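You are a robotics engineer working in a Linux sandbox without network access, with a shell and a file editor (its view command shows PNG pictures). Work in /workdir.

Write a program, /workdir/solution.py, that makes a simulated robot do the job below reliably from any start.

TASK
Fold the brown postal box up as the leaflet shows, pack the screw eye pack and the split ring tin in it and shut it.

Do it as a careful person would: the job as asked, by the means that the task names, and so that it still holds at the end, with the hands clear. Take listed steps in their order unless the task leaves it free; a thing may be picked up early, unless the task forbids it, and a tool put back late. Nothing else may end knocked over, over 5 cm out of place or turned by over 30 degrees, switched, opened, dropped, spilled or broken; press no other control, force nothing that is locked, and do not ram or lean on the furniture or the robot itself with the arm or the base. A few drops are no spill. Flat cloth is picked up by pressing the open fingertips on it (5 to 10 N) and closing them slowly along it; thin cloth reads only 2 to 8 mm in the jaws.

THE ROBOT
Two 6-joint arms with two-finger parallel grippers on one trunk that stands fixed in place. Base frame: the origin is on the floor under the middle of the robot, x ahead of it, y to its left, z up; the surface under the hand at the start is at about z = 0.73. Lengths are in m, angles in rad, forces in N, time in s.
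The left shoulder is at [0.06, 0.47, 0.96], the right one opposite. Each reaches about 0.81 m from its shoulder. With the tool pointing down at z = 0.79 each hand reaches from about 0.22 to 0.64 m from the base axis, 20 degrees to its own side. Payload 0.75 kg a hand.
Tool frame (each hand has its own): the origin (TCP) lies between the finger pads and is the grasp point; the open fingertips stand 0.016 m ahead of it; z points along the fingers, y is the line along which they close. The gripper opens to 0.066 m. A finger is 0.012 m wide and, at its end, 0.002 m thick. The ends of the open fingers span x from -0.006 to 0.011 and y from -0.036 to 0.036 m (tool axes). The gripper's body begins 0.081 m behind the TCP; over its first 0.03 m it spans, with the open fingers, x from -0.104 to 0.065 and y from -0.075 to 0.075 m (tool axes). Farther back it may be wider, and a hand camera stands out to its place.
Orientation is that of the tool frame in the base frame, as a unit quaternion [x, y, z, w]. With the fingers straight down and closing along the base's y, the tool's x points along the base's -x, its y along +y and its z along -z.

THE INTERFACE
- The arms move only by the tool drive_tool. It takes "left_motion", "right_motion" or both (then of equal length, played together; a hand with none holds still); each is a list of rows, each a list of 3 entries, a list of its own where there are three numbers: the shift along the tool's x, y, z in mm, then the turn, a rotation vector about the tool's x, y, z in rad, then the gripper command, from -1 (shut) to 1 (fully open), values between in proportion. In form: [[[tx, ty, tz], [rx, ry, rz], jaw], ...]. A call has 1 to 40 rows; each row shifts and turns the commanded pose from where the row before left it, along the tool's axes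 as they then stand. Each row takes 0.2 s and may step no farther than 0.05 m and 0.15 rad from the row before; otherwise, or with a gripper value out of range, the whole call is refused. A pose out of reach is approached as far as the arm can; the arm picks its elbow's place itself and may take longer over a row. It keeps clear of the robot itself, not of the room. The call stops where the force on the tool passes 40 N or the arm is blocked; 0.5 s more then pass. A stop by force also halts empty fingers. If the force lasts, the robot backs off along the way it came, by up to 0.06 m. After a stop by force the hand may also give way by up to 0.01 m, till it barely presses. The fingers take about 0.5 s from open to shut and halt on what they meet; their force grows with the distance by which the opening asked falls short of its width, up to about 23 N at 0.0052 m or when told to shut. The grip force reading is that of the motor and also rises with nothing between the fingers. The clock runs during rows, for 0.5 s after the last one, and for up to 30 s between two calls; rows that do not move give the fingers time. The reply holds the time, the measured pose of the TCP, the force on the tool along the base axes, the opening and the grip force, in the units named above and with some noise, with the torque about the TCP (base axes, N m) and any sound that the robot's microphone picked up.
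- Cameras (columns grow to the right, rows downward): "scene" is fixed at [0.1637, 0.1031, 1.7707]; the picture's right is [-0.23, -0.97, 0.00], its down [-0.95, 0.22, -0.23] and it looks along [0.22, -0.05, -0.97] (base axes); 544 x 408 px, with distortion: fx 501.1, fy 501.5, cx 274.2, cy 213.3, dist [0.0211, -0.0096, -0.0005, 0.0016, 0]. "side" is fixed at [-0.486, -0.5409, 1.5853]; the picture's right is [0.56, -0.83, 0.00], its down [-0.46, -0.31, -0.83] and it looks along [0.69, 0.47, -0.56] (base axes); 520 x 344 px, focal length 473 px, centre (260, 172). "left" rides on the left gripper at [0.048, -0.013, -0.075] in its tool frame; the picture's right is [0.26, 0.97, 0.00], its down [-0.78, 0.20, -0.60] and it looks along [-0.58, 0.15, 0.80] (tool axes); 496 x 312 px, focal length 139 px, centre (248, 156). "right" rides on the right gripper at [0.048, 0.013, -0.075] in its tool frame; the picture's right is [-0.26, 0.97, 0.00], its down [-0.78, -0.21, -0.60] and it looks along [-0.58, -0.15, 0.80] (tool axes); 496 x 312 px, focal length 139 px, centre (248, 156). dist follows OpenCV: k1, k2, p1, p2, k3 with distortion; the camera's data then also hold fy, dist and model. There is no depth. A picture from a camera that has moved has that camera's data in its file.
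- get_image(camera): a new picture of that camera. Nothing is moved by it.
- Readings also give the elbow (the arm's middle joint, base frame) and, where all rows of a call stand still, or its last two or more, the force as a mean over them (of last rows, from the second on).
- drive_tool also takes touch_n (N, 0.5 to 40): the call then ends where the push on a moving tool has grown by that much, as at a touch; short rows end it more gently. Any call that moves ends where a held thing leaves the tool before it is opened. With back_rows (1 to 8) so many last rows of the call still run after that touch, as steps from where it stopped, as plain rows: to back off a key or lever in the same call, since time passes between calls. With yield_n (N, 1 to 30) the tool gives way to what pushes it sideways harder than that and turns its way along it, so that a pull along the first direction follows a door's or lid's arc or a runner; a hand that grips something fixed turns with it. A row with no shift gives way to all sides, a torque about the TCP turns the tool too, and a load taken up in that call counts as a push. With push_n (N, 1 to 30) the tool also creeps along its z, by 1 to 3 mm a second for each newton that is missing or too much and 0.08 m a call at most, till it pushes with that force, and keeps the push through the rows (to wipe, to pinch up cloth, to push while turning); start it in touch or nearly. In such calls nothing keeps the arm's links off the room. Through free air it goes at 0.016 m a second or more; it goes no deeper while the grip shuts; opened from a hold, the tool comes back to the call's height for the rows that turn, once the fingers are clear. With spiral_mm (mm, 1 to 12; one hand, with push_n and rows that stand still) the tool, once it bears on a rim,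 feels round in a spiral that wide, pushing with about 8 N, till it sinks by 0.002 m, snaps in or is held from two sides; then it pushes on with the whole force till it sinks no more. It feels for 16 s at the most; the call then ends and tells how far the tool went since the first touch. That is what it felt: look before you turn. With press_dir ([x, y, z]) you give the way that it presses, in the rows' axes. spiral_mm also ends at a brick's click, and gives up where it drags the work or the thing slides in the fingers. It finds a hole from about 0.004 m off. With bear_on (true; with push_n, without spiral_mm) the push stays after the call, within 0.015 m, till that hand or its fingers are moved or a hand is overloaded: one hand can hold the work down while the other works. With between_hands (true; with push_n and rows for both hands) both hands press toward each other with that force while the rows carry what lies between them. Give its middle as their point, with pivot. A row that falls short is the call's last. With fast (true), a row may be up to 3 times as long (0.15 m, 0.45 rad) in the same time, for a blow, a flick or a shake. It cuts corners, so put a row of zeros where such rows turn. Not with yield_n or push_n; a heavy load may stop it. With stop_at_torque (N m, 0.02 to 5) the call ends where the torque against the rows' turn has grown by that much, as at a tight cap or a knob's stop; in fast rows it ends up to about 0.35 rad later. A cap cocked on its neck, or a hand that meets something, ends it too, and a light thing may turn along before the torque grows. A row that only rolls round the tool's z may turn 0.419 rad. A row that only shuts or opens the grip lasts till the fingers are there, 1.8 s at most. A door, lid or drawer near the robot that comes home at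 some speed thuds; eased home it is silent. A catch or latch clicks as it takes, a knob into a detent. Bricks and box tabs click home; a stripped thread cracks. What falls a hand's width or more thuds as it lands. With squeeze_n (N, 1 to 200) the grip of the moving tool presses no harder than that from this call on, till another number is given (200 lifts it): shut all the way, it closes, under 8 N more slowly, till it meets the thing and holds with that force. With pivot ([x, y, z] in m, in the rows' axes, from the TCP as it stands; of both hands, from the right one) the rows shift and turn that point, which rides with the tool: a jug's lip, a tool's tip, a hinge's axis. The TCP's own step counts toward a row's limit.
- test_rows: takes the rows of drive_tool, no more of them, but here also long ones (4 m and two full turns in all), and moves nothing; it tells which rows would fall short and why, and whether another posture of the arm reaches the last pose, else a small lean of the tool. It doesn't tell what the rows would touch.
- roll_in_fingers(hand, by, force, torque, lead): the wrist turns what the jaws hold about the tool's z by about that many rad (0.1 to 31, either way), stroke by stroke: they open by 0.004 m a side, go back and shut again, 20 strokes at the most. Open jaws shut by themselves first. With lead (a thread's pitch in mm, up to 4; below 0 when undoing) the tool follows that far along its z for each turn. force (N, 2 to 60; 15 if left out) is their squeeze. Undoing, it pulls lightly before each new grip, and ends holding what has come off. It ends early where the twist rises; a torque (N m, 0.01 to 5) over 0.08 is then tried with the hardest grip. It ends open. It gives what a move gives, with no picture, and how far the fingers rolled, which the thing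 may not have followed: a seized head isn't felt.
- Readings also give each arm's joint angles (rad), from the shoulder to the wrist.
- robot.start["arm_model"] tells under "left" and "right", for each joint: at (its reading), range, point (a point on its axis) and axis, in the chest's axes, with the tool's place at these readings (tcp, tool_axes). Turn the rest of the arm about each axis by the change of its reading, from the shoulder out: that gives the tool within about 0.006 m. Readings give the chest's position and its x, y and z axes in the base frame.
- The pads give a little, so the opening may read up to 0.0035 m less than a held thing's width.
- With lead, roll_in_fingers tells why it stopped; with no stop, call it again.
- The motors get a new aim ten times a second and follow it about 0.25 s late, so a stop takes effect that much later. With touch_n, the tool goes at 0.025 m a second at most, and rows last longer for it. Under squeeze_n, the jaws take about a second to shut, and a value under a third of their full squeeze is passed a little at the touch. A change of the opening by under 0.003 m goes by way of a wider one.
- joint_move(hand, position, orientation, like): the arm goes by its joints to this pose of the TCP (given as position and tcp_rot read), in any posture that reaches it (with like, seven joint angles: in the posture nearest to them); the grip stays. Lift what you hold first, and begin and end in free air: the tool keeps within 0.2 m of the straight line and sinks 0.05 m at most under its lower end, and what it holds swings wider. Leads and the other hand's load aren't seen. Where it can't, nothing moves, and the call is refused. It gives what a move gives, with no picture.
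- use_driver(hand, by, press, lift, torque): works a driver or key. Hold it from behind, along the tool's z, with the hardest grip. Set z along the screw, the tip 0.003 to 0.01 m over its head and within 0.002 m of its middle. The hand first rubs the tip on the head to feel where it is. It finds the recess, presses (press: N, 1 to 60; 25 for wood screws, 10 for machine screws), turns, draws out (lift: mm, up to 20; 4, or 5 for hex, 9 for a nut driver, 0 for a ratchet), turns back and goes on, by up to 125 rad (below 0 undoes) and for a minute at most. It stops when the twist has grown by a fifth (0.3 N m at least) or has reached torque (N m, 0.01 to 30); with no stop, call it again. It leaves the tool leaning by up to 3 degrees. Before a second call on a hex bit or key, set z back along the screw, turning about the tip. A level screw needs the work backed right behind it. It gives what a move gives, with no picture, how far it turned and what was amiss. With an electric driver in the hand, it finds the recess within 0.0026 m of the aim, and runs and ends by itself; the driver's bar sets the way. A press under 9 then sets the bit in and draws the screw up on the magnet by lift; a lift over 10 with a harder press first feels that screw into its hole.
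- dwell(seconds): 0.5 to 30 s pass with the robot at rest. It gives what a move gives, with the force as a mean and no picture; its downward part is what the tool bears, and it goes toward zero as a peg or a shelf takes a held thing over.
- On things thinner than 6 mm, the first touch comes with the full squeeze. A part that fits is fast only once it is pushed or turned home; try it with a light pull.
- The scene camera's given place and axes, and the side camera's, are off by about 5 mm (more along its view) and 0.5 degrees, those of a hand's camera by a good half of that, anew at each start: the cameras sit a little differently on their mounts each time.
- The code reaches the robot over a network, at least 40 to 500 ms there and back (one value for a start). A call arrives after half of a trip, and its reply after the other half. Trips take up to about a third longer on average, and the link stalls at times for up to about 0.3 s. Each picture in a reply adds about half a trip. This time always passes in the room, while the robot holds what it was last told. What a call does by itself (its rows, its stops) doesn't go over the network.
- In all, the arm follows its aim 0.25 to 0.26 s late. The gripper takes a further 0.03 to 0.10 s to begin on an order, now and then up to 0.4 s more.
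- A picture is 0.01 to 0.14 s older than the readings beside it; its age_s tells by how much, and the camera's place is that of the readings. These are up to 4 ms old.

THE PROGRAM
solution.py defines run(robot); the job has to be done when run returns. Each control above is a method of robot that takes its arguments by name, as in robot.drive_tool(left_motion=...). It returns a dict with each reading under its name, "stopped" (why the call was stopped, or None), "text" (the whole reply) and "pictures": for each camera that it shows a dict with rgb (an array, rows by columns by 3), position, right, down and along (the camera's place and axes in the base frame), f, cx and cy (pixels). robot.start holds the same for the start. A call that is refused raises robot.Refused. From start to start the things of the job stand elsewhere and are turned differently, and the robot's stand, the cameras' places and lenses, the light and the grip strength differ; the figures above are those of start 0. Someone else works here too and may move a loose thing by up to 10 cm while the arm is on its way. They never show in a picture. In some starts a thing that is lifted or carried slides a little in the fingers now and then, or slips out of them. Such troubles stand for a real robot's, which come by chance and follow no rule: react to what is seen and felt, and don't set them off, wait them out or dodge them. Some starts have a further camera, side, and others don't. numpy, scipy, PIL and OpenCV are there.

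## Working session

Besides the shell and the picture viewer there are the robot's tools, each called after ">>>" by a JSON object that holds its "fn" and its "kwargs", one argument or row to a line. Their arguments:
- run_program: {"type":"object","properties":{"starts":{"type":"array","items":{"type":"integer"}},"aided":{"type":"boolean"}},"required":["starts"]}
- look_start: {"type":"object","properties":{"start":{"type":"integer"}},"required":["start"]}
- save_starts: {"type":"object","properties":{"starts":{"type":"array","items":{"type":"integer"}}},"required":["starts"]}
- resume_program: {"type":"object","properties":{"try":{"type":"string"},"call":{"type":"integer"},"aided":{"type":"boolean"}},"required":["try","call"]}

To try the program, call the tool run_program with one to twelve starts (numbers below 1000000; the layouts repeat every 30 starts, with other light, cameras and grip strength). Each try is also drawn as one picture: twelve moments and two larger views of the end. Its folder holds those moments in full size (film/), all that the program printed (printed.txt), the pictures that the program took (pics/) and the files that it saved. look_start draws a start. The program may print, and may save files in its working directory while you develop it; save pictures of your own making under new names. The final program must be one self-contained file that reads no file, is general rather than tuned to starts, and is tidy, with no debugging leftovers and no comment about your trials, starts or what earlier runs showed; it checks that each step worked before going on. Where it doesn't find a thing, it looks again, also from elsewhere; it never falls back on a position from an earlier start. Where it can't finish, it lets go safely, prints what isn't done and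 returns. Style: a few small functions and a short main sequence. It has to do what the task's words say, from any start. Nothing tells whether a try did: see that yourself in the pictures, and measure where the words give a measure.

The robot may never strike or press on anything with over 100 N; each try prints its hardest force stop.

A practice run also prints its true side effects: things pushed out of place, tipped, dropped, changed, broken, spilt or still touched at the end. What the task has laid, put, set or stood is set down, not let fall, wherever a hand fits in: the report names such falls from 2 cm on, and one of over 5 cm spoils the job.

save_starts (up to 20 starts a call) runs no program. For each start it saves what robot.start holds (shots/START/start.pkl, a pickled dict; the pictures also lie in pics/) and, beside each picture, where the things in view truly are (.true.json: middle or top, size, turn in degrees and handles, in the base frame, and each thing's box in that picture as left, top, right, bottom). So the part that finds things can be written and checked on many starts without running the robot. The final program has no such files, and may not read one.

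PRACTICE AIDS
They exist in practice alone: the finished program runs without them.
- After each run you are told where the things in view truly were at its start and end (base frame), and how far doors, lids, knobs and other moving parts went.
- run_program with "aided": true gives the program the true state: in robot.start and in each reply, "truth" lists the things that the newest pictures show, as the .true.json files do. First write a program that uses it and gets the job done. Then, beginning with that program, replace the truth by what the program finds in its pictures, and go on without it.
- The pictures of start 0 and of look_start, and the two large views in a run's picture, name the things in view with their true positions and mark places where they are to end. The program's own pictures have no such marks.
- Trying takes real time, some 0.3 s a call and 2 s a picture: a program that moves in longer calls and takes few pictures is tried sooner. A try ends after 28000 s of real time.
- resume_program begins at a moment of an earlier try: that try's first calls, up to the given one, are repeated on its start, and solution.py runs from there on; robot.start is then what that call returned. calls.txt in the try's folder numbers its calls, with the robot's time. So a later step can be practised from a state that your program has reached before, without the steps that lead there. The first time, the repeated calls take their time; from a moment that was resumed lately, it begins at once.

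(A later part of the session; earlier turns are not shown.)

```bash
cd /workdir; cat src/a_model.py src/c_motion.py
```

```text
"""Fold a postal box from its flat blank, pack two things in it and shut it.

Lengths are in mm. The box frame lies on the table under the middle of the box's base: X points
toward the robot, Y toward the lid, Z up. It is mirrored where the lid lies to the left, so that
the same moves serve with the hands' parts exchanged.
"""
from collections import namedtuple

import cv2
import numpy as np
from scipy.ndimage import map_coordinates
from scipy.optimize import least_squares
from scipy.spatial.transform import Rotation

X, Y, Z = np.eye(3)
TABLE = 730.0


class Failed(Exception):
    """A step of the job could not be done."""


def unit(v):
    return np.asarray(v, float) / np.linalg.norm(v)


def rot(v):
    return cv2.Rodrigues(np.asarray(v, float))[0]


def rotvec(R):
    return Rotation.from_matrix(R).as_rotvec()


def axes(along, across):
    """Tool axes with z along one direction and y as near as may be to the other."""
    z = unit(along)
    y = unit(across - z * np.dot(across, z))
    return np.column_stack([np.cross(y, z), y, z])


def polar(degrees):
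    return np.array([np.cos(np.radians(degrees)), np.sin(np.radians(degrees))])


# ---------------------------------------------------------------------------------- the arms

SIDE = {"left": 1, "right": -1}
UPPER_ARM, FOREARM, HAND = np.array([60.0, 0, 300]), 300.0, 199.7
FLANGE = np.array([[0, 0, 1.0], [0, 1, 0], [-1, 0, 0]])
LIMITS = np.array([[-3.05, -1.81, 0.04, -3.05, -1.83, -3.05], [3.05, 1.22, 3.1, 3.05, 2.19, 3.05]])
SOFTNESS = np.array([13, 3.4, 3.4, 12, 16, 40]) * 1e-6  # rad per N mm
TIP = np.array([3.0, 0, 16])


def shoulder(side):
    return np.array([60.0, 470 * side, 960])


def chain(side, q):
    """The tool's place and axes, and a point and the direction of each joint's axis."""
    waist = rot(-side * q[0] * Z)
    upper = waist @ rot(q[1] * Y)
    fore = upper @ rot((q[2] - np.pi / 2) * Y)
    rolled = fore @ rot(-side * q[3] * X)
    R = rolled @ rot(q[4] * Y) @ rot(-side * q[5] * X) @ FLANGE
    elbow = shoulder(side) + upper @ UPPER_ARM
    wrist = elbow + FOREARM * fore[:, 0]
    points = [shoulder(side)] * 2 + [elbow] + [wrist] * 3
    turns = [-side * Z, waist[:, 1], waist[:, 1], -side * fore[:, 0], rolled[:, 1], -side * R[:, 2]]
    return wrist + HAND * R[:, 2], R, np.array(points), np.array(turns)


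def forward(side, q):
    return chain(side, q)[:2]


def inverse(side, p, R):
    """The joint angles that give this pose, with the elbow up and the wrist bent down."""
    w = p - HAND * R[:, 2] - shoulder(side)
    upper, crank = np.linalg.norm(UPPER_ARM), np.arctan2(UPPER_ARM[0], UPPER_ARM[2])
    cosine = (w @ w - upper ** 2 - FOREARM ** 2) / (2 * upper * FOREARM)
    if abs(cosine) > 1:
        raise Failed(f"a hand cannot reach {p.round()}")
    heading, bend = np.arctan2(w[1], w[0]), np.arccos(cosine)
    lift = np.arctan2(np.hypot(w[0], w[1]), w[2]) - crank
    lift -= np.arctan2(FOREARM * np.sin(bend), upper + FOREARM * cosine)
    M = (rot(heading * Z) @ rot((lift + bend + crank - np.pi / 2) * Y)).T @ R @ FLANGE.T
    q = np.array([-side * heading, lift, bend + crank, -side * np.arctan2(M[1, 0], -M[2, 0]),
                  np.arccos(np.clip(M[0, 0], -1, 1)), -side * np.arctan2(M[0, 1], M[0, 2])])
    if (q < LIMITS[0]).any() or (q > LIMITS[1]).any():
        raise Failed(f"a hand cannot take its pose at {p.round()}")
    return q


def friction_band(side, q):
    """How far each joint rests from its command after turning up and after turning down."""
    _, R, points, _ = chain(side, q)
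    out = unit((points[3] - points[0]) * [1, 1, 0])
    load = (points[3] + points[2] / 2 - 1.5 * points[0] + 80 * R[:, 2]) @ out / 1000
    return (np.array([-5, 21 * load - 4.4, -1, -1, 0, -2]) / 1000,
            np.array([5, 60 * load, 12.5, 1, 6, 2]) / 1000)


def give(side, q, force):
    """How far each joint yields when the tool exerts this force."""
    p, _, points, turns = chain(side, q)
    return SOFTNESS * (np.cross(turns, p - points) @ force)


# ----------------------------------------------------------------------------------- the box

CARD = 3.0
Panel = namedtuple("Panel", "parent hinge out rim normals")


def panel(parent, hinge, out, corners):
    """A piece of card that points `out` from a crease `hinge` away from the base's middle."""
    corners = np.array(corners, float)
    rim, normals = [], []
    for a, b in zip(corners, np.roll(corners, -1, 0)):
        count = max(2, int(np.linalg.norm(b - a) / 5))
        normal = unit([b[1] - a[1], a[0] - b[0], 0])
        normal *= np.sign(normal[:2] @ (a - corners.mean(0)))
        rim += [[*point, 0] for point in np.linspace(a, b, count + 1)[:-1]]
        normals += [normal] * count
    return Panel(parent, hinge * out + CARD / 2 * Z, out, np.array(rim), np.array(normals))


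def strip(y0, half0, y1, half1):
    return [(half0, y0), (half1, y1), (-half1, y1), (-half0, y0)]


def blank():
    """The panels of the flat blank, each after the one that it hangs on."""
    side = np.array([(96.5, -63), (155.4, -63), (155.4, 63), (96.5, 63)])
    ear = np.array([(99, 63), (153.5, 63), (153.5, 103.2), (143.4, 123.2), (99, 123.2)])
    wing = np.array([(91.5, 132.8), (106.1, 136.1), (119.5, 147.9), (132, 166.1), (142.9, 187.8),
                     (142.9, 222), (91.5, 242.5)])
    panels = {
        "base": panel(None, 0, X, strip(-66.5, 96.5, 66.5, 96.5)),
        "front wall": panel("base", 66.5, -Y, strip(-66.5, 96.5, -125.5, 96.5)),
        "wall top": panel("front wall", 125.5, -Y, strip(-125.5, 93.7, -132, 93.7)),
        "inner wall": panel("wall top", 132, -Y, strip(-132, 93.7, -189.6, 90.8)),
        "back wall": panel("base", 66.5, Y, strip(66.5, 96.5, 126, 96.5)),
        "lid": panel("back wall", 126, Y, strip(126, 91.5, 248.5, 91.5)),
        "flap": panel("lid", 248.5, Y, strip(248.5, 87.3, 299.4, 75.4))}
    for name, s in (("near", 1), ("far", -1)):
        panels[f"{name} side"] = panel("base", 96.5, s * X, side * [s, 1])
        panels[f"{name} front ear"] = panel(f"{name} side", 63, -Y, ear * [s, -1])
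        panels[f"{name} back ear"] = panel(f"{name} side", 63, Y, ear * [s, 1])
        panels[f"{name} wing"] = panel("lid", 91.5, s * X, wing * [s, 1])
    return panels


PANELS = blank()


def box_frame(state):
    """Axes and origin of the box frame."""
    x, y, turn = state["place"]
    return rot(np.radians(turn) * Z) * [state["mirror"], 1, 1], np.array([x, y, TABLE])


def panel_poses(state):
    """For each panel, the rotation and shift that take it from the flat blank to where it is."""
    poses = {"base": box_frame(state)}
    for name, part in PANELS.items():
        if part.parent:
            R, t = poses[part.parent]
            fold = rot(np.radians(state[name]) * np.array([part.out[1], -part.out[0], 0]))
            poses[name] = R @ fold, t + R @ (part.hinge - fold @ part.hinge)
    return poses


# ------------------------------------------------------------------------------------ moving
# A Key is where a tool is meant to be, with its jaw command and the force that it is to exert.
# It is reached along a straight line in steps of `step` mm a row, or by the joints if that is None.
# A Stance is a way to hold the tool in the box frame; `finger` picks the fingertip that is steered
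# (0 for the point between them).

Key = namedtuple("Key", "p R jaw force step")
Stance = namedtuple("Stance", "along across jaw finger")
STROKE = 66.0


class Stopped(Failed):
    """A move was cut short."""


class Arm:
    def __init__(self, name, state):
        self.name, self.side, self.state = name, SIDE[name], state
        self.joints = self.read_pose = self.width = self.told = self.aim = None

    def read(self, reply):
        self.read_pose = (1000 * np.array(reply[f"{self.name}_position"]),
                          Rotation.from_quat(reply[f"{self.name}_tcp_rot"]).as_matrix())
        self.joints = np.delete(reply[f"{self.name}_joint angles"], 2)
        self.width = 1000 * reply[f"{self.name}_grip_width"]

    def offsets(self):
        return self.state[self.name][:6]

    def pose(self):
        return forward(self.side, self.joints + self.offsets())

    def restart(self, told, jaw):
        """Go on from where the arm is, which was commanded to the pose `told`."""
        self.told, self.aim = told, Key(*self.pose(), jaw, np.zeros(3), None)

    def waypoints(self, keys):
        """True joint angles, jaw command and force for each row on the way through these keys."""
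        q, rows = inverse(self.side, *self.aim[:2]), []
        for last, key in zip([self.aim] + keys, keys):
            turn, start = rotvec(last.R.T @ key.R), q
            needs = [1, np.linalg.norm(key.p - last.p) / (key.step or 40), np.linalg.norm(turn) / 0.12,
                     np.linalg.norm(key.force - last.force) / 5, abs(key.jaw - last.jaw) * 1.5]
            if key.step is None:
                goal = inverse(self.side, key.p, key.R)
                needs.append(abs(goal - start).max() / 0.16)
            for t in np.linspace(0, 1, int(np.ceil(max(needs))) + 1)[1:]:
                if key.step is None:
                    q = start + t * (goal - start)
                else:
                    q = inverse(self.side, last.p + t * (key.p - last.p), last.R @ rot(t * turn))
                rows.append((q, last.jaw + t * (key.jaw - last.jaw), last.force + t * (key.force - last.force)))
        return rows

    def commands(self, keys):
        """The poses to command, allowing for the readings' errors, joint friction and softness."""
        lag = self.joints - inverse(self.side, *self.told)
        last, poses = inverse(self.side, *self.aim[:2]), []
        for q, jaw, force in self.waypoints(keys):
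            yielded, (rising, falling) = give(self.side, q, force), friction_band(self.side, q)
            moving = abs(q - last) > 8e-4
            urge, last = np.where(moving, q - last, yielded), np.where(moving, q, last)
            lag = np.where(urge > 8e-4, rising, np.where(urge < -8e-4, falling, np.clip(lag, rising, falling)))
            poses.append((*forward(self.side, q - self.offsets() - lag + yielded), jaw))
        return poses


def relative_rows(start, poses, splits):
    """drive_tool rows from the pose `start` through these poses, each step cut into equal parts."""
    rows = []
    for (p0, R0, *_), (p1, R1, jaw), parts in zip([start] + poses, poses, splits):
        turn = rotvec(R0.T @ R1) / parts
        rows += [[((R0 @ rot(i * turn)).T @ (p1 - p0) / parts).tolist(), turn.tolist(), float(np.clip(jaw, -1, 1))]
                 for i in range(parts)]
    return rows


def parts_needed(start, poses):
    return [int(max(np.linalg.norm(p1 - p0) / 48, np.linalg.norm(rotvec(R0.T @ R1)) / 0.145)) + 1
            for (p0, R0, *_), (p1, R1, _) in zip([start] + poses, poses)]


class Cell:
    """The robot with what is known of its arms, its cameras and the box."""

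    def __init__(self, robot):
        self.robot, self.state = robot, new_state()
        self.arms = [Arm(name, self.state) for name in SIDE]
        self.sounds = ""

    @property
    def front(self):
        """The arm on the side of the box's front wall."""
        return self.arms[self.state["mirror"] < 0]

    @property
    def back(self):
        """The arm on the side of the lid."""
        return self.arms[self.state["mirror"] > 0]

    def read(self, reply):
        for arm in self.arms:
            arm.read(reply)

    def jump(self, arm, p, R):
        """Move by the robot's own joint move, after which the commanded pose is known exactly."""
        like = inverse(arm.side, p, R)
        self.read(self.robot.joint_move(
            hand=arm.name, position=(p / 1000).tolist(), like=np.insert(like, 2, 0).tolist(),
            orientation=Rotation.from_matrix(R).as_quat().tolist()))
        arm.restart((p, R), arm.aim.jaw if arm.aim else 1)

    def move(self, plans):
        """Take each arm through its keys; the arms move together."""
        poses = {arm: arm.commands(keys) for arm, keys in plans.items()}
        length = max(map(len, poses.values()))
        poses = {arm: track + track[-1:] * (length - len(track)) for arm, track in poses.items()}
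        splits = np.max([parts_needed(arm.told, track) for arm, track in poses.items()], 0)
        rows = {f"{arm.name}_motion": relative_rows(arm.told, track, splits) for arm, track in poses.items()}
        for first in range(0, splits.sum(), 40):
            reply = self.robot.drive_tool(**{name: r[first:first + 40] for name, r in rows.items()})
            self.read(reply)
            if reply["stopped"]:
                for arm in plans:
                    arm.restart(arm.read_pose, np.clip(2 * arm.width / STROKE - 1, -1, 1))
                raise Stopped(reply["stopped"])
        for arm, keys in plans.items():
            arm.told, arm.aim = poses[arm][-1][:2], keys[-1]

    def wait(self, seconds):
        self.read(self.robot.dwell(seconds=seconds))

    def finger_offset(self, finger, width):
        return TIP + self.state["mirror"] * finger * (width / 2 + 1) * Y

    def key(self, stance, tip, step=None, force=(0, 0, 0)):
        """The key that puts the stance's fingertip at this point of the box frame."""
        frame, origin = box_frame(self.state)
        R = axes(frame @ stance.along, self.state["mirror"] * frame @ stance.across)
        offset = self.finger_offset(stance.finger, STROKE * (stance.jaw + 1) / 2)
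        return Key(origin + frame @ tip - R @ offset, R, stance.jaw, frame @ force, step)

    def tip(self, arm, finger=0):
        """Where a fingertip is in the box frame."""
        (frame, origin), (p, R) = box_frame(self.state), arm.pose()
        return (p + R @ self.finger_offset(finger, arm.width) - origin) @ frame

    def view(self, name):
        picture = self.robot.get_image(camera=name)["pictures"][name]
        return make_view(name, picture, next((arm.joints for arm in self.arms if arm.name == name), None))

    def views(self):
        return [self.view(name) for name in ("scene", *SIDE)]


def free_key(p, R, jaw=1, step=None):
    return Key(np.array(p, float), R, jaw, np.zeros(3), step)


def rest_key(arm):
    return free_key([290, 350 * arm.side, 930], axes(-Z, Y))
```

```bash
cd /workdir; cat src/e_drag.py src/f_fold.py src/g_roll.py; cat solution.py
```

```text
def reaching(arm, tip, across=Y):
    """Tool axes for this fingertip place: upright, or leaning as far as the reach calls for."""
    out = (tip - shoulder(arm.side)) * [1, 1, 0]
    lean = np.clip((np.linalg.norm(out) - 480) / 6, 0, 33)
    return axes(polar(lean) @ [-Z, unit(out)], across)


def tip_key(arm, tip, step=None, force=(0, 0, 0)):
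    R = reaching(arm, tip)
    return Key(tip - R @ TIP, R, -1, np.array(force, float), step)


def on_blank(state, place, points):
    frame, origin = box_frame({**state, "place": place})
    return origin + points @ frame.T


def drag_points(cell, arm, goal, lengthwise):
    """The point of the blank that this hand reaches best at both ends of a drag."""
    points = np.array([(x, y, CARD) for x in (-60, 0, 60) for y in lengthwise])
    best = np.array([370, 170 * arm.side, TABLE])
    costs = [np.linalg.norm((on_blank(cell.state, place, points) - best) * [2, 1, 0], axis=1)
             for place in (cell.state["place"], goal)]
    return points[np.max(costs, 0).argmin()]


def drag(cell, goal, press=8, pull=0.4):
    """Slide the blank to a place under two fingertips."""
    start, plans = cell.state["place"], {}
    change = goal - start
    change[2] = (change[2] + 180) % 360 - 180
    count = int(max(np.linalg.norm(change[:2]) + 4 * abs(change[2]), 30) / 10)
    places = [start + t * change for t in np.linspace(0, 1, count + 1)]
    for arm, lengthwise in ((cell.front, range(-170, -50, 20)), (cell.back, range(130, 285, 20))):
        point = drag_points(cell, arm, goal, lengthwise)
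        plans[arm] = [on_blank(cell.state, place, point) for place in places]
    cell.move({arm: [tip_key(arm, tips[0] + 50 * Z), tip_key(arm, tips[0] + 10 * Z, 20)]
               for arm, tips in plans.items()})
    cell.move({arm: [tip_key(arm, tips[0], 4), tip_key(arm, tips[0], 4, -press * Z)]
               + [tip_key(arm, tip, 50, press * (pull * unit(tip - last) - Z)) for last, tip in zip(tips, tips[1:])]
               for arm, tips in plans.items()})
    cell.move({arm: [tip_key(arm, tips[-1], 4), tip_key(arm, tips[-1] + 90 * Z, 25)] for arm, tips in plans.items()})
    cell.state["place"] = places[-1]


# ------------------------------------------------------------------------------------ folding

# A flat flap: where along its crease it is taken, how far out its edge lies, the crease's length,
# the tool's lean along the crease and the direction of the tool's y.
Flap = namedtuple("Flap", "name shift length crease lean across")
STIFFNESS = 1.5  # N mm of bending moment for each mm of crease
SPRING_BACK = 50  # degrees
TILT = 8


def stance(lean_x, lean_y, across, jaw=-1, finger=0):
    return Stance(np.array([lean_x, lean_y, -1.0]), across, jaw, finger)


def hold(cell, arm, stance, spot, force=22):
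    """Press the card on the table with the shut fingers."""
    spot = np.array([*spot, CARD + 3])
    cell.move({arm: [cell.key(stance, spot + 110 * Z), cell.key(stance, spot + 15 * Z, 25),
                     cell.key(stance, spot, 4), cell.key(stance, spot, 4, -force * Z)]})


def lift_off(cell, arm, height=110):
    """Take the force off and raise the hand straight up."""
    free = arm.aim._replace(force=np.zeros(3))
    cell.move({arm: [free, free._replace(p=free.p + 12 * Z, step=6), free._replace(p=free.p + height * Z, step=30)]})


def outward(flap, degrees):
    """The direction in which a flap points from its crease when folded by this much."""
    return polar(degrees) @ [PANELS[flap.name].out, Z]


def crease_point(flap):
    part = PANELS[flap.name]
    return part.hinge + flap.shift * abs(np.cross(part.out, Z))


def astride(flap, tilt=TILT):
    """Open fingers across a flap, the outer one lower."""
    out = PANELS[flap.name].out
    turn = rot(np.radians(-tilt) * np.cross(out, Z))
    return Stance(turn @ (flap.lean * abs(np.cross(out, Z)) - Z), turn @ flap.across, 1, np.sign(out @ flap.across))


def land(cell, arm, stance, tip):
    cell.move({arm: [cell.key(stance, tip + 80 * Z), cell.key(stance, tip + 9 * Z, 25), cell.key(stance, tip, 2)]})


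def flick(cell, arm, flap):
    """Raise a flat flap by a fingertip's friction on its edge, which leaves it a little bent."""
    stance, out = astride(flap), outward(flap, 0)
    press = 3.5 * STIFFNESS * flap.crease / flap.length

    def edge(angle):
        return crease_point(flap) + (flap.length + 1.5) * outward(flap, angle) + 2.5 * Z

    land(cell, arm, stance, edge(0) + 5 * out)
    cell.move({arm: [cell.key(stance, edge(0), 2, -4 * Z - share * press * out) for share in (0, 0.3, 0.6, 0.9, 1, 1)]})
    cell.move({arm: [cell.key(stance, edge(a), 50, -press * outward(flap, a)) for a in range(12, 73, 12)]
               + [cell.key(stance, edge(66), 20), cell.key(stance, edge(66) + 40 * Z, 20)]})


def bend_to(cell, arm, key_at, angle_of, angles, approach=()):
    """Push a flap through these angles, and keep it at the last one till the crease has yielded."""
    cell.move({arm: [*approach, *map(key_at, angles)]})
    asked = peak = angles[-1]
    for _ in range(3):
        print(f'  {angle_of(cell.tip(arm)):.0f}', end='')
        asked += np.clip(peak - angle_of(cell.tip(arm)), -4, 8)
        cell.move({arm: [key_at(asked)] * 10})
    print(f'  {angle_of(cell.tip(arm)):.0f}', end='')
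    cell.show(' peak')


def fold_over(cell, arm, flap, peak, depth=13):
    """Fold a slightly raised flap beyond upright, so that it springs back to about upright."""
    stance, start = astride(flap), cell.state[flap.name]
    radius = flap.length - depth

    def tip_at(angle):
        face = max(angle, 90 - TILT)
        tip = crease_point(flap) + flap.length * outward(flap, angle) - depth * outward(flap, face)
        return np.maximum(tip - 2.5 * outward(flap, face + 90), [-np.inf, -np.inf, 5])

    def key_at(angle):
        bending = STIFFNESS * flap.crease / radius * np.clip((angle - start) / SPRING_BACK, 0, 1)
        grip = 6 * np.clip((70 - angle) / 40, 0, 1)
        return cell.key(stance, tip_at(angle), 50, bending * outward(flap, angle + 90) - grip * outward(flap, angle))

    def angle_of(_):
        tip = cell.tip(arm, stance.finger) - crease_point(flap)
        return np.degrees(np.arctan2(tip[2], tip @ outward(flap, 0)) + 2.5 / radius)

    land(cell, arm, stance, tip_at(start) + 7 * outward(flap, 0))
    bend_to(cell, arm, key_at, angle_of, [start] * 2 + list(np.linspace(start, peak, 16)))
    cell.move({arm: [cell.key(stance, tip_at(a), 50) for a in np.linspace(peak, 65, 6)]
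               + [cell.key(stance, tip_at(65) + 50 * Z, 25)]})


def fold_ear(cell, arm, side, end, peak=143):
    """Swing an ear of a standing side inward: the outer finger starts it, the inner one ends it."""
    crease, radius = np.array([96.5 * side, 63 * end, 18]), 45

    def pointing(angle):
        return polar(angle) @ [end * Y, -side * X]

    def key_at(angle, finger=1, rise=0, force=1.8):
        push, inset = pointing(angle + 90), radius * polar(angle)[1]
        width = min(inset + np.interp(angle, [100, peak], [21, 7]), STROKE) if finger > 0 else 50
        tip = crease + radius * pointing(angle) - (2.5 + 4 * abs(push[1])) * push + rise * Z
        return cell.key(stance(0, -0.45 * end, -end * X, 2 * width / STROKE - 1, finger * side * end), tip, 30,
                        force * np.clip(angle / 90, 0, 1) * push)

    def angle_of(_):
        tip = cell.tip(arm, side * end) - crease
        return 90 + np.degrees(np.arctan2(tip @ pointing(180), tip @ pointing(90)) + 5.5 / radius)

    cell.move({arm: [key_at(-35, -1, 65)._replace(step=None)] + [key_at(a, -1) for a in range(-35, 116, 10)]
               + [key_at(a, -1, force=0) for a in (90, 65, 40)] + [key_at(40, -1, 60, 0)]})
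    cell.show(' first')
    bend_to(cell, arm, key_at, angle_of, np.linspace(10, peak, 14), [key_at(10, rise=60)])
    cell.move({arm: [key_at(a, force=0) for a in np.linspace(peak, 65, 6)] + [key_at(65, 1, 65, 0)]})


def roll_keys(cell, start):
    """Keys that raise the front wall with the inner finger and roll the inner wall over and down."""
    foot, top = PANELS["front wall"].hinge, np.array([0, -66.5, 60.5])
    keys = []

    def up(angle):
        return polar(angle) @ [-Y, Z]

    def add(tip, tilt, width, force):
        pose = Stance(-up(90 - tilt), -Y, 2 * width / STROKE - 1, -1)
        keys.append(cell.key(pose, tip, 30, force))

    for angle in np.linspace(start, 90, 10):
        tilt = np.interp(angle, [30, 90], [44, 28])
        tip = foot + 123 * up(angle) - 20 * up(max(angle, 115 - tilt)) - 3 * up(angle + 90)
        add(np.maximum(tip, [-np.inf, -np.inf, 6]), tilt, 0,
            2.5 * min(1, (angle - start) / SPRING_BACK) * up(angle + 90) - 3 * np.clip((70 - angle) / 40, 0, 1) * up(angle))
    for roll in range(10, 181, 10):
        radius = np.interp(roll, [40, 180], [34, 50])
        tip = top + 6.5 * up(90 + min(0.6 * roll, 90)) + radius * up(90 + roll) - 2.5 * up(180 + roll)
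        width = min(roll, tip[1] + 67 + np.interp(roll, [125, 165], [20, 0]), STROKE)
        push = np.interp(roll, [0, 60, 130, 170], [2.5, 6, 6, 0]) * up(180 + roll)
        add(tip, np.interp(roll, [0, 70], [28, 0]), width, push + np.interp(roll, [40, 90], [0, 4]) * up(90 + roll))
    return keys


import sys; sys.path.insert(0,'/workdir/dev')
from harness import *
def place(c): fit(c.views(),c.state,{'place':[10,10,3]},reaches=(12,6,3,2));c.show('fit',())
def main(c):
    F,B=c.front,c.back
    ks=roll_keys(c,c.state['front wall']);k=ks[0]._replace(p=ks[0].p-14*box_frame(c.state)[0][:,1])
    c.move({F:[k._replace(p=k.p+90*Z,step=None),k._replace(step=20)]})
    def st(t):
        print(t,c.tip(F,-1),round(F.width),c.force(F),end=' ');c.show('',('scene','side','left'))
    for i,j in ((0,19),(19,22),(22,24),(24,26),(26,28)):
        c.move({F:ks[i:j]});st(j)
    c.move({F:[ks[-1]._replace(jaw=-1)]*4});st('pinch');c.mark('pinch')
    c.move({F:[ks[-1]._replace(jaw=0,p=ks[-1].p)]*3});st('open')
    lift_off(c,F);st('off');c.mark('rolled')
run=harness(main,('027_start21','flick'))
```

```bash
cd /workdir; cat src/b_vision.py src/d_setup.py; cat dev/harness.py dev/dry.py dev/build.sh
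```

```text
# ------------------------------------------------------------------------------ the pictures
# The state is a dict: "place" (x, y, turn) and "mirror" of the box, each crease's angle under its
# panel's name, "scene" (that camera's shift and turn) and, for each hand, the errors of its six
# joint readings followed by the shift and turn of its camera on the mount.

View = namedtuple("View", "name rgb cardness focal centre origin axes joints")
Edges = namedtuple("Edges", "view owners points normals pixels")
ARM_SPREAD = np.array([0.03, 0.02, 0.02, 0.06, 0.06, 0.06, 2, 2, 3, 0.005, 0.005, 0.005])
SCENE_SPREAD = np.array([4, 4, 8, 0.008, 0.008, 0.008])
FINGER = np.array([(19.08, 53.52, -35), (7.88, 33.33, 16.42), (-1.72, 32.86, 15.16),
                   (-18.65, 37.25, -35)])


def make_view(name, picture, joints=None):
    """An undistorted picture with its camera; a hand camera's place is in the tool frame."""
    rgb, focal = np.asarray(picture["rgb"], np.float32), picture["f"]
    if "dist" in picture:
        lens = [np.array([[focal, 0, picture["cx"]], [0, fy, picture["cy"]], [0, 0, 1]])
                for fy in (picture["fy"], focal)]
        rgb = cv2.undistort(rgb, lens[0], np.array(picture["dist"], float), None, lens[1])
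    if name in SIDE:
        origin = np.array([48.0, -13 * SIDE[name], -75])
        frame = axes([-0.577, 0.153 * SIDE[name], 0.802], [0.2565 * SIDE[name], 0.9665, 0])
        frame = np.column_stack([frame[:, 1], -frame[:, 0], frame[:, 2]])
    else:
        origin = 1000 * np.array(picture["position"])
        frame = np.column_stack([picture[k] for k in ("right", "down", "along")])
    cardness = np.clip((redness(rgb) - 0.03) * 10, -1, 1) * (rgb.max(-1) > 45)
    centre = np.array([picture["cx"], picture["cy"]]) - 0.5
    return View(name, rgb, cardness, focal, centre, origin, frame, joints)


def redness(rgb):
    """Above zero on brown card, below zero on the green table."""
    return (rgb[..., 0] - rgb[..., 1]) / (rgb.max(-1) + 10)


def tool_pose(view, state):
    return forward(SIDE[view.name], view.joints + state[view.name][:6])


def camera(view, state):
    error = state[view.name][-6:]
    origin, frame = view.origin + error[:3], rot(error[3:]) @ view.axes
    if view.name in SIDE:
        p, R = tool_pose(view, state)
        return p + R @ origin, R @ frame
    return origin, frame


def project(view, state, points):
    """Pixels of these points; those behind the camera go far off the picture."""
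    origin, frame = camera(view, state)
    d = (points - origin) @ frame
    return view.centre + view.focal * d[..., :2] / np.maximum(d[..., 2:], 2)


def sample(image, pixels, outside=0.0):
    at = [pixels[..., 1], pixels[..., 0]]
    if image.ndim == 3:
        return np.stack([sample(layer, pixels, outside) for layer in np.moveaxis(image, 2, 0)], -1)
    return map_coordinates(image, at, order=1, cval=outside)


RIM = np.vstack([part.rim for part in PANELS.values()])
RIM_NORMALS = np.vstack([part.normals for part in PANELS.values()])
RIM_OWNERS = np.repeat(np.arange(len(PANELS)), [len(part.rim) for part in PANELS.values()])


def placed(poses, owners, points):
    """Points of the flat blank, moved along with the panels that own them."""
    R, t = (np.array(part)[owners] for part in zip(*poses.values()))
    return np.einsum("nij,...nj->...ni", R, points) + t


def silhouette(view, state):
    """The pixels that the box would cover."""
    mask = np.zeros(view.cardness.shape, np.float32)
    faces = placed(panel_poses(state), RIM_OWNERS, np.stack([RIM, RIM + CARD * Z]))
    pixels = np.round(16 * project(view, state, faces)).astype(np.int32)
    for owner in range(len(PANELS)):
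        hull = cv2.convexHull(pixels[:, RIM_OWNERS == owner].reshape(-1, 2))
        cv2.fillConvexPoly(mask, hull, 1.0, shift=4)
    return mask


def overlap(views, state):
    """How well the box as believed covers card and spares the table, in pixels."""
    return sum(float((silhouette(view, state) * view.cardness).sum()) for view in views)


def choose(views, state, options):
    """Adopt whichever of these changes to the state fits the pictures best."""
    state.update(max(options, key=lambda option: overlap(views, {**state, **option})))


def find_steps(view, level, pixels, normals, reach):
    """Where `level` falls most steeply along each normal, and the colours before and after."""
    along = np.arange(-reach - 3, reach + 3.1, 0.5)
    colours = sample(view.rgb, pixels[:, None] + normals[:, None] * along[:, None])
    values, rows = level(colours), np.arange(len(pixels))[:, None]
    best = (values[:, 4:-8] - values[:, 8:-4]).argmax(1)
    window = best[:, None] + np.arange(13)
    values, colours = values[rows, window], colours[rows, window]
    share = np.clip((values - values[:, -1:]) / (values[:, :1] - values[:, -1:] + 1e-6), 0, 1)
    offset = along[best] + 0.5 * (share.sum(1) - 0.5)
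    return pixels + normals * offset[:, None], colours[:, 0], colours[:, -1]


def picture_normals(view, state, points, tangents, outward):
    """Pixels of edge points, and the edges' normals in the picture on the outward side."""
    pixels = project(view, state, points)
    run = project(view, state, tangents) - pixels
    normals = run[..., ::-1] * [1, -1] / (np.linalg.norm(run, axis=-1, keepdims=True) + 1e-9)
    sign = np.sign(((project(view, state, outward) - pixels) * normals).sum(-1, keepdims=True))
    return pixels, normals * sign


def card_edges(view, state, reach):
    """Points of the box's outline, matched with steps from card to table in the picture."""
    poses = panel_poses(state)
    pixels, normals = picture_normals(view, state, *placed(poses, RIM_OWNERS, np.stack(
        [RIM, RIM + np.cross(Z, RIM_NORMALS), RIM + RIM_NORMALS])))
    upper = project(view, state, placed(poses, RIM_OWNERS, RIM + CARD * Z))
    raised = ((upper - pixels) * normals).sum(1, keepdims=True) > 0
    pixels, points = np.where(raised, upper, pixels), RIM + raised * CARD * Z
    free = sample(silhouette(view, state), pixels + 3 * normals, 1.0) == 0
    found, inside, outside = find_steps(view, lambda c: c[..., 0] - c[..., 1], pixels, normals, reach)
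    good = (free & (redness(inside) > 0.07) & (redness(outside) < 0.02) & (inside.max(1) > 40)
            & (redness(inside) - redness(outside) > 0.15) & (outside.max(1) > 0.35 * inside.max(1)))
    return Edges(view, RIM_OWNERS[good], points[good], normals[good], found[good])


def finger_edges(view, state, reach):
    """Points of the open fingers' outline, matched with steps from dark to bright."""
    spans = ((0.2, 0.92, 14), (0.25, 0.75, 5), (0.06, 0.8, 14))
    rows = [(m * (a + t * (b - a)), m * (b - a) / 100, m * (a + t * (b - a) - FINGER.mean(0)) / 100)
            for m in ([1, 1, 1], [1, -1, 1])
            for a, b, span in zip(FINGER, FINGER[1:], spans) for t in np.linspace(*span)]
    points, tangents, outward = np.moveaxis(rows, 1, 0)
    p, R = tool_pose(view, state)
    pixels, normals = picture_normals(
        view, state, *(p + np.stack([points, points + tangents, points + outward]) @ R.T))
    found, inside, outside = find_steps(view, lambda c: -c.mean(-1), pixels, normals, reach)
    good = outside.mean(1) > 1.6 * inside.mean(1) + 8
    return Edges(view, None, points[good], normals[good], found[good])


def misfit(matches, state):
    """Distances, in pixels, between the edges as believed and as seen."""
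    poses, errors = panel_poses(state), []
    for view, owners, points, normals, pixels in matches:
        if owners is None:
            p, R = tool_pose(view, state)
            points, weight = p + points @ R.T, 2
        else:
            points, weight = placed(poses, owners, points), 1
        errors.append(weight * ((project(view, state, points) - pixels) * normals).sum(1))
    return np.concatenate(errors)


def fit(views, state, spreads, prior=None, reaches=(8, 4, 2), finders=(card_edges,)):
    """Adjust the named parts of the state to the edges seen; returns how many edge points agree."""
    prior = {**state, **(prior or {})}
    mean = np.hstack([prior[name] for name in spreads])
    spread = np.hstack(list(spreads.values()))
    cuts = np.cumsum([np.size(value) for value in spreads.values()])[:-1]

    def unpack(x):
        parts = np.split(mean + x * spread, cuts)
        return {name: part if len(part) > 1 else part[0] for name, part in zip(spreads, parts)}

    def residuals(x):
        errors = misfit(matches, {**state, **unpack(x)}) / scale
        return np.r_[np.sign(errors) * np.sqrt(np.log1p(errors ** 2)), x]

    x = (np.hstack([state[name] for name in spreads]) - mean) / spread
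    for reach in reaches:
        matches = [find(view, state, reach) for view in views for find in finders
                   if find is card_edges or view.name in SIDE]
        scale = max(0.6, reach / 4)
        x = least_squares(residuals, x, max_nfev=12, ftol=1e-4).x
        state.update(unpack(x))
    return int((abs(misfit(matches, state)) < 1).sum())


CELL = 4.0
GRID = np.stack(np.meshgrid(np.arange(0, 900, CELL), np.arange(-750, 750, CELL)), -1)


def from_above(view, state, image, height):
    """A picture's values on the grid of the table, for things of this height."""
    points = np.dstack([GRID, np.full(GRID.shape[:2], TABLE + height)])
    return sample(image, project(view, state, points))


def template(outlines, turn, margin):
    """Weights that favour the inside of these outlines and disfavour a band round them."""
    half = int((max(np.linalg.norm(o, axis=1).max() for o in outlines) + margin) / CELL) + 2
    inside = np.zeros((2 * half + 1,) * 2, np.float32)
    for outline in outlines:
        cells = outline[:, :2] @ rot(np.radians(turn) * Z)[:2, :2].T / CELL + half
        cv2.fillPoly(inside, [np.round(16 * cells).astype(np.int32)], 1.0, shift=4)
    width = 2 * int(margin / CELL) + 1
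    band = cv2.dilate(inside, cv2.getStructuringElement(cv2.MORPH_ELLIPSE, (width, width))) - inside
    return (inside / inside.sum() - band / band.sum()) / 2


def best_match(evidence, outlines, turns, margin):
    """Score and place (x, y, turn) where the outlines fit the map of evidence best."""
    found = []
    for turn in turns:
        scores = cv2.filter2D(evidence, -1, template(outlines, turn, margin),
                              borderType=cv2.BORDER_CONSTANT)
        cell = np.unravel_index(scores.argmax(), scores.shape)
        found.append((scores[cell], np.r_[GRID[cell], turn]))
    return max(found, key=lambda match: match[0])


def new_state():
    state = {name: 0.0 for name, part in PANELS.items() if part.parent}
    state.update(place=np.zeros(3), mirror=1, scene=np.zeros(6), left=np.zeros(12), right=np.zeros(12))
    return state


def find_blank(views, state):
    """Search the whole table for the flat blank; returns how many edge points agree."""
    evidence = sum(from_above(view, state, view.cardness, CARD) for view in views) / len(views)
    _, state["place"] = best_match(evidence, [part.rim for part in PANELS.values()], range(0, 360, 4), 20)
    state["mirror"] = 1 if polar(state["place"][2])[0] < 0 else -1
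    return fit(views, state, {"place": [20, 20, 5]})


# ------------------------------------------------------------------------------ getting ready

# From the blank's middle: ahead, toward the hand's own side, height; the tool's lean; its roll.
SURVEY = [((0, 120, 170), (0, -0.2), 0.2), ((20, 100, 90), (-0.05, -0.7), 1.2),
          ((-20, 20, 90), (0.6, -0.05), -0.2), ((0, 200, 80), (-0.3, -0.1), -0.9),
          ((-50, 200, 90), (0, 0.1), 1.3)]


def survey_key(cell, arm, shift, lean, roll):
    frame, origin = box_frame(cell.state)
    p = origin + 50 * frame[:, 1] + np.multiply(shift, [1, arm.side, 1])
    p[0] = np.clip(p[0], 300, 420)
    R = axes([lean[0], lean[1] * arm.side, -1], rot(-arm.side * roll * Z) @ Y)
    while np.linalg.norm(p - HAND * R[:, 2] - shoulder(arm.side)) > 570:
        p += 10 * unit((shoulder(arm.side) - p) * [1, 1, 0])
    return free_key(p, R)


def rough_offsets(view, state):
    """Bring a hand's first picture near enough to the blank for its edges to be matched."""
    for joint in (4, 3, 5, 0) * 2:
        choose([view], state, [{view.name: state[view.name] + step * np.eye(12)[joint]}
                               for step in np.linspace(-0.08, 0.08, 11) / (3 if joint == 0 else 1)])


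def calibrate(cell):
    """Find the blank, and learn the errors of the arms and cameras from pictures of it."""
    state, views = cell.state, [cell.view("scene")]
    state.update(new_state())
    if find_blank(views, state) < 60:
        raise Failed("the flat box is not in sight")
    finders, zero = (card_edges, finger_edges), new_state()
    for arm in cell.arms:
        seen = []
        for station in SURVEY:
            cell.move({arm: [survey_key(cell, arm, *station)] * 2})
            seen.append(cell.view(arm.name))
            if len(seen) == 1:
                rough_offsets(seen[0], state)
            fit(seen, state, {arm.name: ARM_SPREAD}, {arm.name: zero[arm.name]}, (12, 6, 3), finders)
        cell.move({arm: [rest_key(arm)]})
        views += seen
    spreads = {"left": ARM_SPREAD, "right": ARM_SPREAD, "scene": SCENE_SPREAD}
    agreeing = fit(views, state, {**spreads, "place": [30, 30, 3]}, {name: zero[name] for name in spreads},
                   (4, 3, 2, 2), finders)
    return agreeing


import sys,os,pickle,copy,re,traceback; sys.path.insert(0,'/workdir/dev')
import sol
from sol import *
np.set_printoptions(precision=1,suppress=True,linewidth=200)
def short(n):
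    n=n.replace('brown postal box ','').replace('brown postal ','').replace('right ','near ').replace('left ','far ').replace('lid wing','wing').replace('lid flap','flap')
    return n
class Proxy:
    def __init__(s,robot): s._r=robot;s.start=robot.start;s.Refused=robot.Refused;s.calls=0;s.truth={};s.log=[];s.last=None;s.take(robot.start);s.cell=None
    def take(s,r):
        for t in r.get('truth',[]): s.truth[short(t['name'])]=t
        if 'left_force' in r: s.last=r
    def __getattr__(s,name):
        f=getattr(s._r,name)
        def call(**k):
            r=f(**k);s.calls+=1;s.take(r)
            e=dict(kind=name,args=k,r=r,call=s.calls)
            if name=='get_image' and s.cell: e.update(state=copy.deepcopy(s.cell.state),joints={a.name:a.joints for a in s.cell.arms})
            s.log.append(e)
            bad=[l for l in r['text'].split('\n') if re.search('reach|ound|heard|short|click|thud',l)]
            if r.get('stopped') or bad: print('  !',s.calls,r.get('stopped'),bad)
            return r
        return call
class Dev(Cell):
    dry=False
    def __init__(s,robot,resume=None):
        px=Proxy(robot);Cell.__init__(s,px);s.marks={}
        if resume:
            st=pickle.load(open(f'/workdir/runs/{resume[0]}/marks.pkl','rb'))[resume[1]]
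            px.calls,tr,px.last=st.pop('_px');px.truth={**tr,**px.truth};s.__dict__.update(st)
        px.cell=s
        if s.dry: robot.attach(s)
    def mark(s,name):
        d={k:v for k,v in s.__dict__.items() if k not in('robot','marks')}
        d['_px']=(s.robot.calls,s.robot.truth,{k:v for k,v in s.robot.last.items() if k!='pictures'})
        s.marks[name]=copy.deepcopy(d);pickle.dump(s.marks,open('marks.pkl','wb'));print('MARK',name,s.robot.calls,'t',round(s.robot.last['time']))
    def save(s): pickle.dump(s.robot.log,open('log.pkl','wb'))
    def force(s,arm): return np.array(s.robot.last[arm.name+'_force'])@box_frame(s.state)[0]
    def tplace(s):
        b=s.robot.truth['box'];return np.r_[np.array(b['centre'][:2])*1000,b['yaw']]
    def tangles(s):
        A={n:t['now'] for n,t in s.robot.truth.items() if 'now' in t}
        if s.state['mirror']<0: A={n.replace('near','@').replace('far','near').replace('@','far'):v for n,v in A.items()}
        return A
    def err(s):
        d=s.tplace()-s.state['place'];d[2]=(d[2]+180)%360-180;d[:2]=np.r_[d[:2],0]@box_frame(s.state)[0][:,:2];return d
    def show(s,tag='',cams=None,sync=False):
        if s.dry: return
        for c in cams if cams is not None else ('scene','left','right') if sync else ('scene',): s.view(c)
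        A=s.tangles()
        print(tag,' '.join(f"{''.join(w[0] for w in n.split()) if ' ' in n and 'wing' not in n else n.replace(' ','')}={v:.0f}" for n,v in sorted(A.items()) if abs(v)>.6),'| off',s.err(),'tilt',s.robot.truth['box']['tilt'])
        if sync: s.state.update(A)
def harness(main,resume=None):
    def run(robot):
        c=Dev(robot,resume)
        try: main(c)
        except Failed: print(traceback.format_exc()[-700:])
        finally: c.save()
    return run
# kinematics-only stand-in for the robot: catches unreachable poses, typos and clashes before a real try
import sys,os; sys.path.insert(0,'/workdir/dev'); os.system('/workdir/dev/build.sh')
import harness,pickle,json,traceback
from sol import *
from scipy.spatial import cKDTree
def boxpts(x0,x1,y0,y1,z0,z1,d=8):
    g=np.stack(np.meshgrid(*[np.linspace(a,b,max(2,int((b-a)/d)+1)) for a,b in((x0,x1),(y0,y1),(z0,z1))]),-1).reshape(-1,3)
    return g[(np.isclose(g,[x0,y0,z0])|np.isclose(g,[x1,y1,z1])).any(1)]
BODY=np.vstack([boxpts(-22,22,-80,80,-108,-75),boxpts(25,65,-25,25,-100,-72),boxpts(-105,-60,-22,22,-127,-85),boxpts(-60,30,-30,30,-200,-108)])
def fingers(w):
    P=[]
    for z,x0,x1,t in [(z,*[np.interp(z,[-75,-50,-35,16],v) for v in([-25,-25,-19,-2],[28,28,19,8],[24,24,21,2])]) for z in np.arange(-74,17,5.)]:
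        for s in(1,-1): P+=[[x,s*(w/2+y),z] for x,y in[(x,0) for x in np.linspace(x0,x1,5)]+[(x,t) for x in np.linspace(x0*.5,x1,4)]]
    return np.array(P)
def surface(state):
    out={}
    for n,(R,t) in panel_poses(state).items():
        r=PANELS[n].rim;c=r.mean(0);out[n]=np.vstack([c+(r-c)*k+[0,0,1.5] for k in np.arange(.1,1.01,.1)])@R.T+t
    return out
class Dry:
    Refused=RuntimeError
    def __init__(s,start):
        s.start=pickle.load(open(f'/workdir/shots/{start}/start.pkl','rb'));s.t=0;s.pics=s.start['pictures'];s.warn={};s.told=None
        tr=json.load(open(f'/workdir/shots/{start}/pics/000_scene.true.json'));s.tr=tr if isinstance(tr,list) else tr.get('things',tr)
        b=[t for t in s.tr if t['name']=='brown postal box'][0];s.true=new_state();s.true['place']=np.r_[np.array(b['centre'][:2])*1000,b['yaw']];s.start['truth']=s.tr
    def attach(s,c):
        s.c=c;s.q={a.name:a.joints if a.joints is not None else np.delete(s.start[a.name+'_joint angles'],2) for a in c.arms}
        s.told={a.name:a.told for a in c.arms};s.j={a.name:a.aim.jaw if a.aim else 1 for a in c.arms};s.cal=c.arms[0].told is not None
    def reply(s):
        r=dict(stopped=None,text='',time=s.t,pictures={})
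        for h in SIDE:
            p,R=forward(SIDE[h],s.q[h]);r.update({h+'_position':p/1000,h+'_tcp_rot':Rotation.from_matrix(R).as_quat(),h+'_joint angles':np.insert(s.q[h],2,0),h+'_grip_width':.033*(s.j[h]+1),h+'_force':[0,0,0],h+'_grasp_force':0})
        return r
    def note(s,kind,v,lim):
        if v<lim:
            fr=[f for f in traceback.extract_stack() if f.name not in('move','call','drive_tool','note','check','<module>','run')]
            k=('/'.join(f'{f.name}:{f.lineno}' for f in fr[-2:]),kind);s.warn[k]=min(s.warn.get(k,1e9),v)
    def check(s,moving,surf):
        P={}
        for a in s.c.arms:
            h=a.name;p,R,pts,_=chain(a.side,s.q[h]+a.offsets());f=fingers(33*(s.j[h]+1));L=np.vstack([BODY,f]);W=L@R.T+p
            arm=np.linspace(pts[2],pts[3],12);P[h]=(W,arm)
            if h not in moving: continue
            far=W[L[:,2]<-12]
            s.note(h+' table',far[:,2].min()-TABLE,6)
            s.note(h+' plate',np.maximum(W[:,0]-165,np.maximum(W[:,2]-835,800-W[:,2])).min(),24)
            s.note(h+' leaflet',(550+(W[:,2]-TABLE)*.6-W[:,0]).min(),0)
            s.note(h+' q5x100',100*abs(s.q[h][4]),22);s.note(h+' limit',100*min((s.q[h]-LIMITS[0]).min(),(LIMITS[1]-s.q[h]).min()),8)
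            for n,t in surf.items(): s.note(h+' '+n,t.query(far,distance_upper_bound=10)[0].min(),4)
        (A,a),(B,b)=P.values();tb=cKDTree(B)
        s.note('hands',min(tb.query(A,distance_upper_bound=40)[0].min(),tb.query(a)[0].min()-35,cKDTree(A).query(b)[0].min()-35),18)
    def drive_tool(s,**k):
        M={h:k[h+'_motion'] for h in SIDE if h+'_motion' in k};n=len(next(iter(M.values())));assert all(len(m)==n for m in M.values()) and 1<=n<=40
        surf={n:cKDTree(p) for n,p in surface(s.c.state).items() if p[:,2].max()>TABLE+8}
        for i in range(n):
            for h,m in M.items():
                t,v,j=m[i];assert np.linalg.norm(t)<=50 and np.linalg.norm(v)<=.15 and abs(j)<=1,(t,v,j)
                p,R=s.told[h];s.told[h]=(p+R@t,R@rot(v));s.j[h]=j
                try: q=inverse(SIDE[h],*s.told[h])
                except Failed: s.note(h+' UNREACHABLE',0,1);continue
                s.note(h+' jointjump',-100*abs(q-s.q[h]).max(),-35)
                s.q[h]=q+np.clip(s.q[h]-q,*friction_band(SIDE[h],q))
            s.check(M,surf)
        s.t+=.9+.2*n;return s.reply()
    def joint_move(s,hand,position,orientation,like=None):
        s.told[hand]=(1000*np.array(position),Rotation.from_quat(orientation).as_matrix());s.q[hand]=inverse(SIDE[hand],*s.told[hand]);s.t+=3;return s.reply()
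    def dwell(s,seconds): s.t+=seconds;return s.reply()
    def get_image(s,camera):
        pic=dict(s.pics[camera]);pic.pop('dist',None);st=s.c.state if s.cal else s.true
        m=silhouette(make_view(camera,pic,s.q.get(camera)),st)[...,None];s.t+=.5
        pic['rgb']=cv2.GaussianBlur(m*np.float32([170,130,90])+(1-m)*np.float32([70,110,95]),(0,0),.8)
        return dict(pictures={camera:pic},text='')
if __name__=='__main__':
    d=Dry(int(sys.argv[1]) if len(sys.argv)>1 else 21);harness.Dev.dry=True
    import sol;sol.give=lambda *a:np.zeros(6)
    def mark(s,n): d.cal=True
    harness.Dev.mark=mark;harness.Dev.save=lambda s:None
    os.makedirs('/tmp/dry',exist_ok=True);os.chdir('/tmp/dry')
    import runpy,io,contextlib
    b=io.StringIO();g=runpy.run_path('/workdir/solution.py')
    try:
        with contextlib.redirect_stdout(b): g['run'](d)
        print('dry ok',round(d.t),'s')
        if 'Failed' in b.getvalue() or len(sys.argv)>2: print(b.getvalue()[-1500:])
    except Exception: print(b.getvalue()[-400:]);print(traceback.format_exc()[-1100:])
    by={}
    for (w,k),v in d.warn.items(): by.setdefault(w,[]).append(f'{k} {v:.0f}')
    for w,v in by.items(): print(' ',w,'; '.join(v))
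#!/bin/bash
cd /workdir; cat src/[a-z]_*.py > dev/sol.py
```

```bash
cd /workdir; cat dev/plan.py tmp/p1.py tmp/dl.py tmp/mont.py; ls runs/029_start21 runs/029_start21/pics | head -80; cat runs/029_start21/printed.txt
```

```text
# offline helpers to choose stances
import sys,itertools; sys.path.insert(0,'/workdir/dev')
from dry import *
np.set_printoptions(precision=2,suppress=True,linewidth=200)
def cell(x=378,y=50,**ang):
    c=Cell(None);c.state['place']=np.array([x,y,180.]);c.state.update({k.replace('_',' '):v for k,v in ang.items()});return c
def cloud(arm,k,tipless=False):
    L=np.vstack([BODY,fingers(33*(k.jaw+1))])
    if tipless: L=L[L[:,2]<-12]
    return L@k.R.T+k.p
def standing(states,skip=()):
    P=[p for st in states for n,p in surface(st).items() if p[:,2].max()>TABLE+8 and n not in skip]
    return cKDTree(np.vstack(P)) if P else None
def margins(arm,k,other=None,walls=None):
    try: q=inverse(arm.side,k.p,k.R)
    except Failed: return None
    W=cloud(arm,k,True)
    m=dict(q5=q[4]*100-10,lim=100*min((q-LIMITS[0]).min(),(LIMITS[1]-q).min()),reach=605-np.linalg.norm(k.p-HAND*k.R[:,2]-shoulder(arm.side)),table=W[:,2].min()-TABLE+10,
       plate=np.maximum(W[:,0]-165,np.maximum(W[:,2]-835,800-W[:,2])).min()+10)
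    if other is not None: m['hands']=other.query(W,distance_upper_bound=80)[0].min()
    if walls is not None: m['walls']=walls.query(W,distance_upper_bound=60)[0].min()*2+8
    return m
def fmt(m): return ' '.join(f'{k}={v:.0f}' for k,v in m.items() if v<60)
def best_hold(c,arm,others,spots,walls=None,n=4,jaw=-1):
    T=cKDTree(np.vstack(others));out=[];sg=-1 if arm is c.back else 1
    for spot in spots:
        for lx,ly,roll in itertools.product(np.arange(-.9,.91,.3),np.arange(.3,1.31,.25),range(0,360,30)):
            st=Stance(np.array([lx,sg*ly,-1]),np.r_[polar(roll),0],jaw,0);m=margins(arm,c.key(st,np.r_[spot,5]),T,walls)
            if m: out.append((min(m.values()),spot,st.along,roll,m))
    out.sort(key=lambda o:-o[0])
    for o in out[:n]: print('   ',o[1],o[2],o[3],fmt(o[4]))
import sys; sys.path.insert(0,'/workdir/dev')
from plan import *
c=cell(418,0,near_side=85,far_side=85,near_back_ear=85,far_back_ear=85);c.state['place'][2]=174;F,B=c.front,c.back
ks=roll_keys(c,13);M=[margins(F,k) for k in ks];print(fmt({k:min(m[k] for m in M) for k in M[0]}))
for spots in ([(0,10)],[(0,25)],[(0,40)],[(40,10),(-40,10)]):
    best_hold(c,B,[cloud(F,k) for k in ks[9::2]+ks[-1:]],spots,standing([c.state]),n=3)
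import sys,pickle; sys.path.insert(0,'/workdir/dev')
from sol import *
np.set_printoptions(precision=1,suppress=True,linewidth=200)
L=pickle.load(open(f'runs/{sys.argv[1]}/log.pkl','rb'));i0,i1=int(sys.argv[2]),int(sys.argv[3])
for k,e in enumerate(L):
    if not i0<=e['call']<=i1 or e['kind']=='get_image': continue
    st=next((x['state'] for x in L[k:] if 'state' in x),None);c=Cell(None);c.state.update(st);c.read(e['r'])
    for a in c.arms:
        if a.name+'_motion' in e['args'] or e['kind']!='drive_tool':
            low=min((a.pose()[0]+a.pose()[1]@[x,s*(a.width/2+t),z])[2]-TABLE for x,z in((7.9,16.4),(-1.7,15.2)) for s in(1,-1) for t in(0,2))
            print(e['call'],a.name[0],len(e['args'].get(a.name+'_motion',[])),c.tip(a,1),c.tip(a,-1),'low',round(low,1),np.array(e['r'][a.name+'_force'])@box_frame(st)[0])
import sys, numpy as np
from PIL import Image, ImageDraw
def mont(files,out,cols=2,scale=1.5):
    ims=[Image.open(f).convert('RGB') for f in files]
    ims=[i.resize((int(i.width*scale),int(i.height*scale)),Image.LANCZOS) for i in ims]
    w=max(i.width for i in ims);h=max(i.height for i in ims)
    M=Image.new('RGB',(w*cols,h*((len(ims)+cols-1)//cols)))
    for k,i in enumerate(ims):
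        ImageDraw.Draw(i).text((2,2),files[k].split('/')[-1],fill=(255,255,0))
        M.paste(i,((k%cols)*w,(k//cols)*h))
    M.save(out)
if __name__=='__main__':
    mont(sys.argv[4:],sys.argv[1],int(sys.argv[2]),float(sys.argv[3]))
runs/029_start21:
calls.txt
film
film.png
log.pkl
pics
printed.txt
solution.py

runs/029_start21/pics:
197_right.json
197_right.png
200_scene.json
200_scene.png
201_side.json
201_side.png
202_left.json
202_left.png
204_scene.json
204_scene.png
205_side.json
205_side.png
206_left.json
206_left.png
19 [  2.1 -16.9  71.5] 65 [  9.5 -13.2  12. ]  fbe=85 ffe=114 fs=80 fw=94 iw=27 nbe=86 nfe=112 ns=80 wt=51 | off [-6.  -5.5  1.1] tilt 0
22 [  1.5 -17.9  65.8] 64 [ 4.7 -4.7 32.8]  fbe=85 ffe=113 fs=81 fw=94 iw=53 nbe=86 nfe=111 ns=80 wt=36 | off [-6.1 -4.5  1.1] tilt 0
  ! 168 stopped in row 2 (left hand): the force on the tool passed its limit at 40 N (the readings are from after the stop); the commanded pose is now the measured one []
Traceback (most recent call last):
  File "/workdir/dev/harness.py", line 56, in run
    try: main(c)
         ~~~~^^^
  File "solution.py", line 11, in main
    c.move({F:ks[i:j]});st(j)
    ~~~~~~^^^^^^^^^^^^^
  File "/workdir/dev/sol.py", line 534, in move
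    raise Stopped(reply["stopped"])
sol.Stopped: stopped in row 2 (left hand): the force on the tool passed its limit at 40 N (the readings are from after the stop); the commanded pose is now the measured one
```

```bash
cd /workdir; python3 - <<'E'
from PIL import Image
import glob
fs=['runs/029_start21/pics/201_side.png','runs/029_start21/pics/205_side.png','runs/029_start21/pics/202_left.png','runs/029_start21/pics/206_left.png']
ims=[Image.open(f).convert('RGB') for f in fs]
print([i.size for i in ims])
E
python3 tmp/mont.py tmp/m.png 2 1.6 runs/029_start21/pics/201_side.png runs/029_start21/pics/205_side.png runs/029_start21/pics/202_left.png runs/029_start21/pics/206_left.png; ls runs/029_start21/film
```

```text
[(520, 344), (520, 344), (496, 312), (496, 312)]
00_330s.png
01_330s.png
02_338s.png
03_338s.png
04_338s.png
05_338s.png
06_340s.png
07_340s.png
08_340s.png
09_340s.png
10_341s.png
11_341s.png
```

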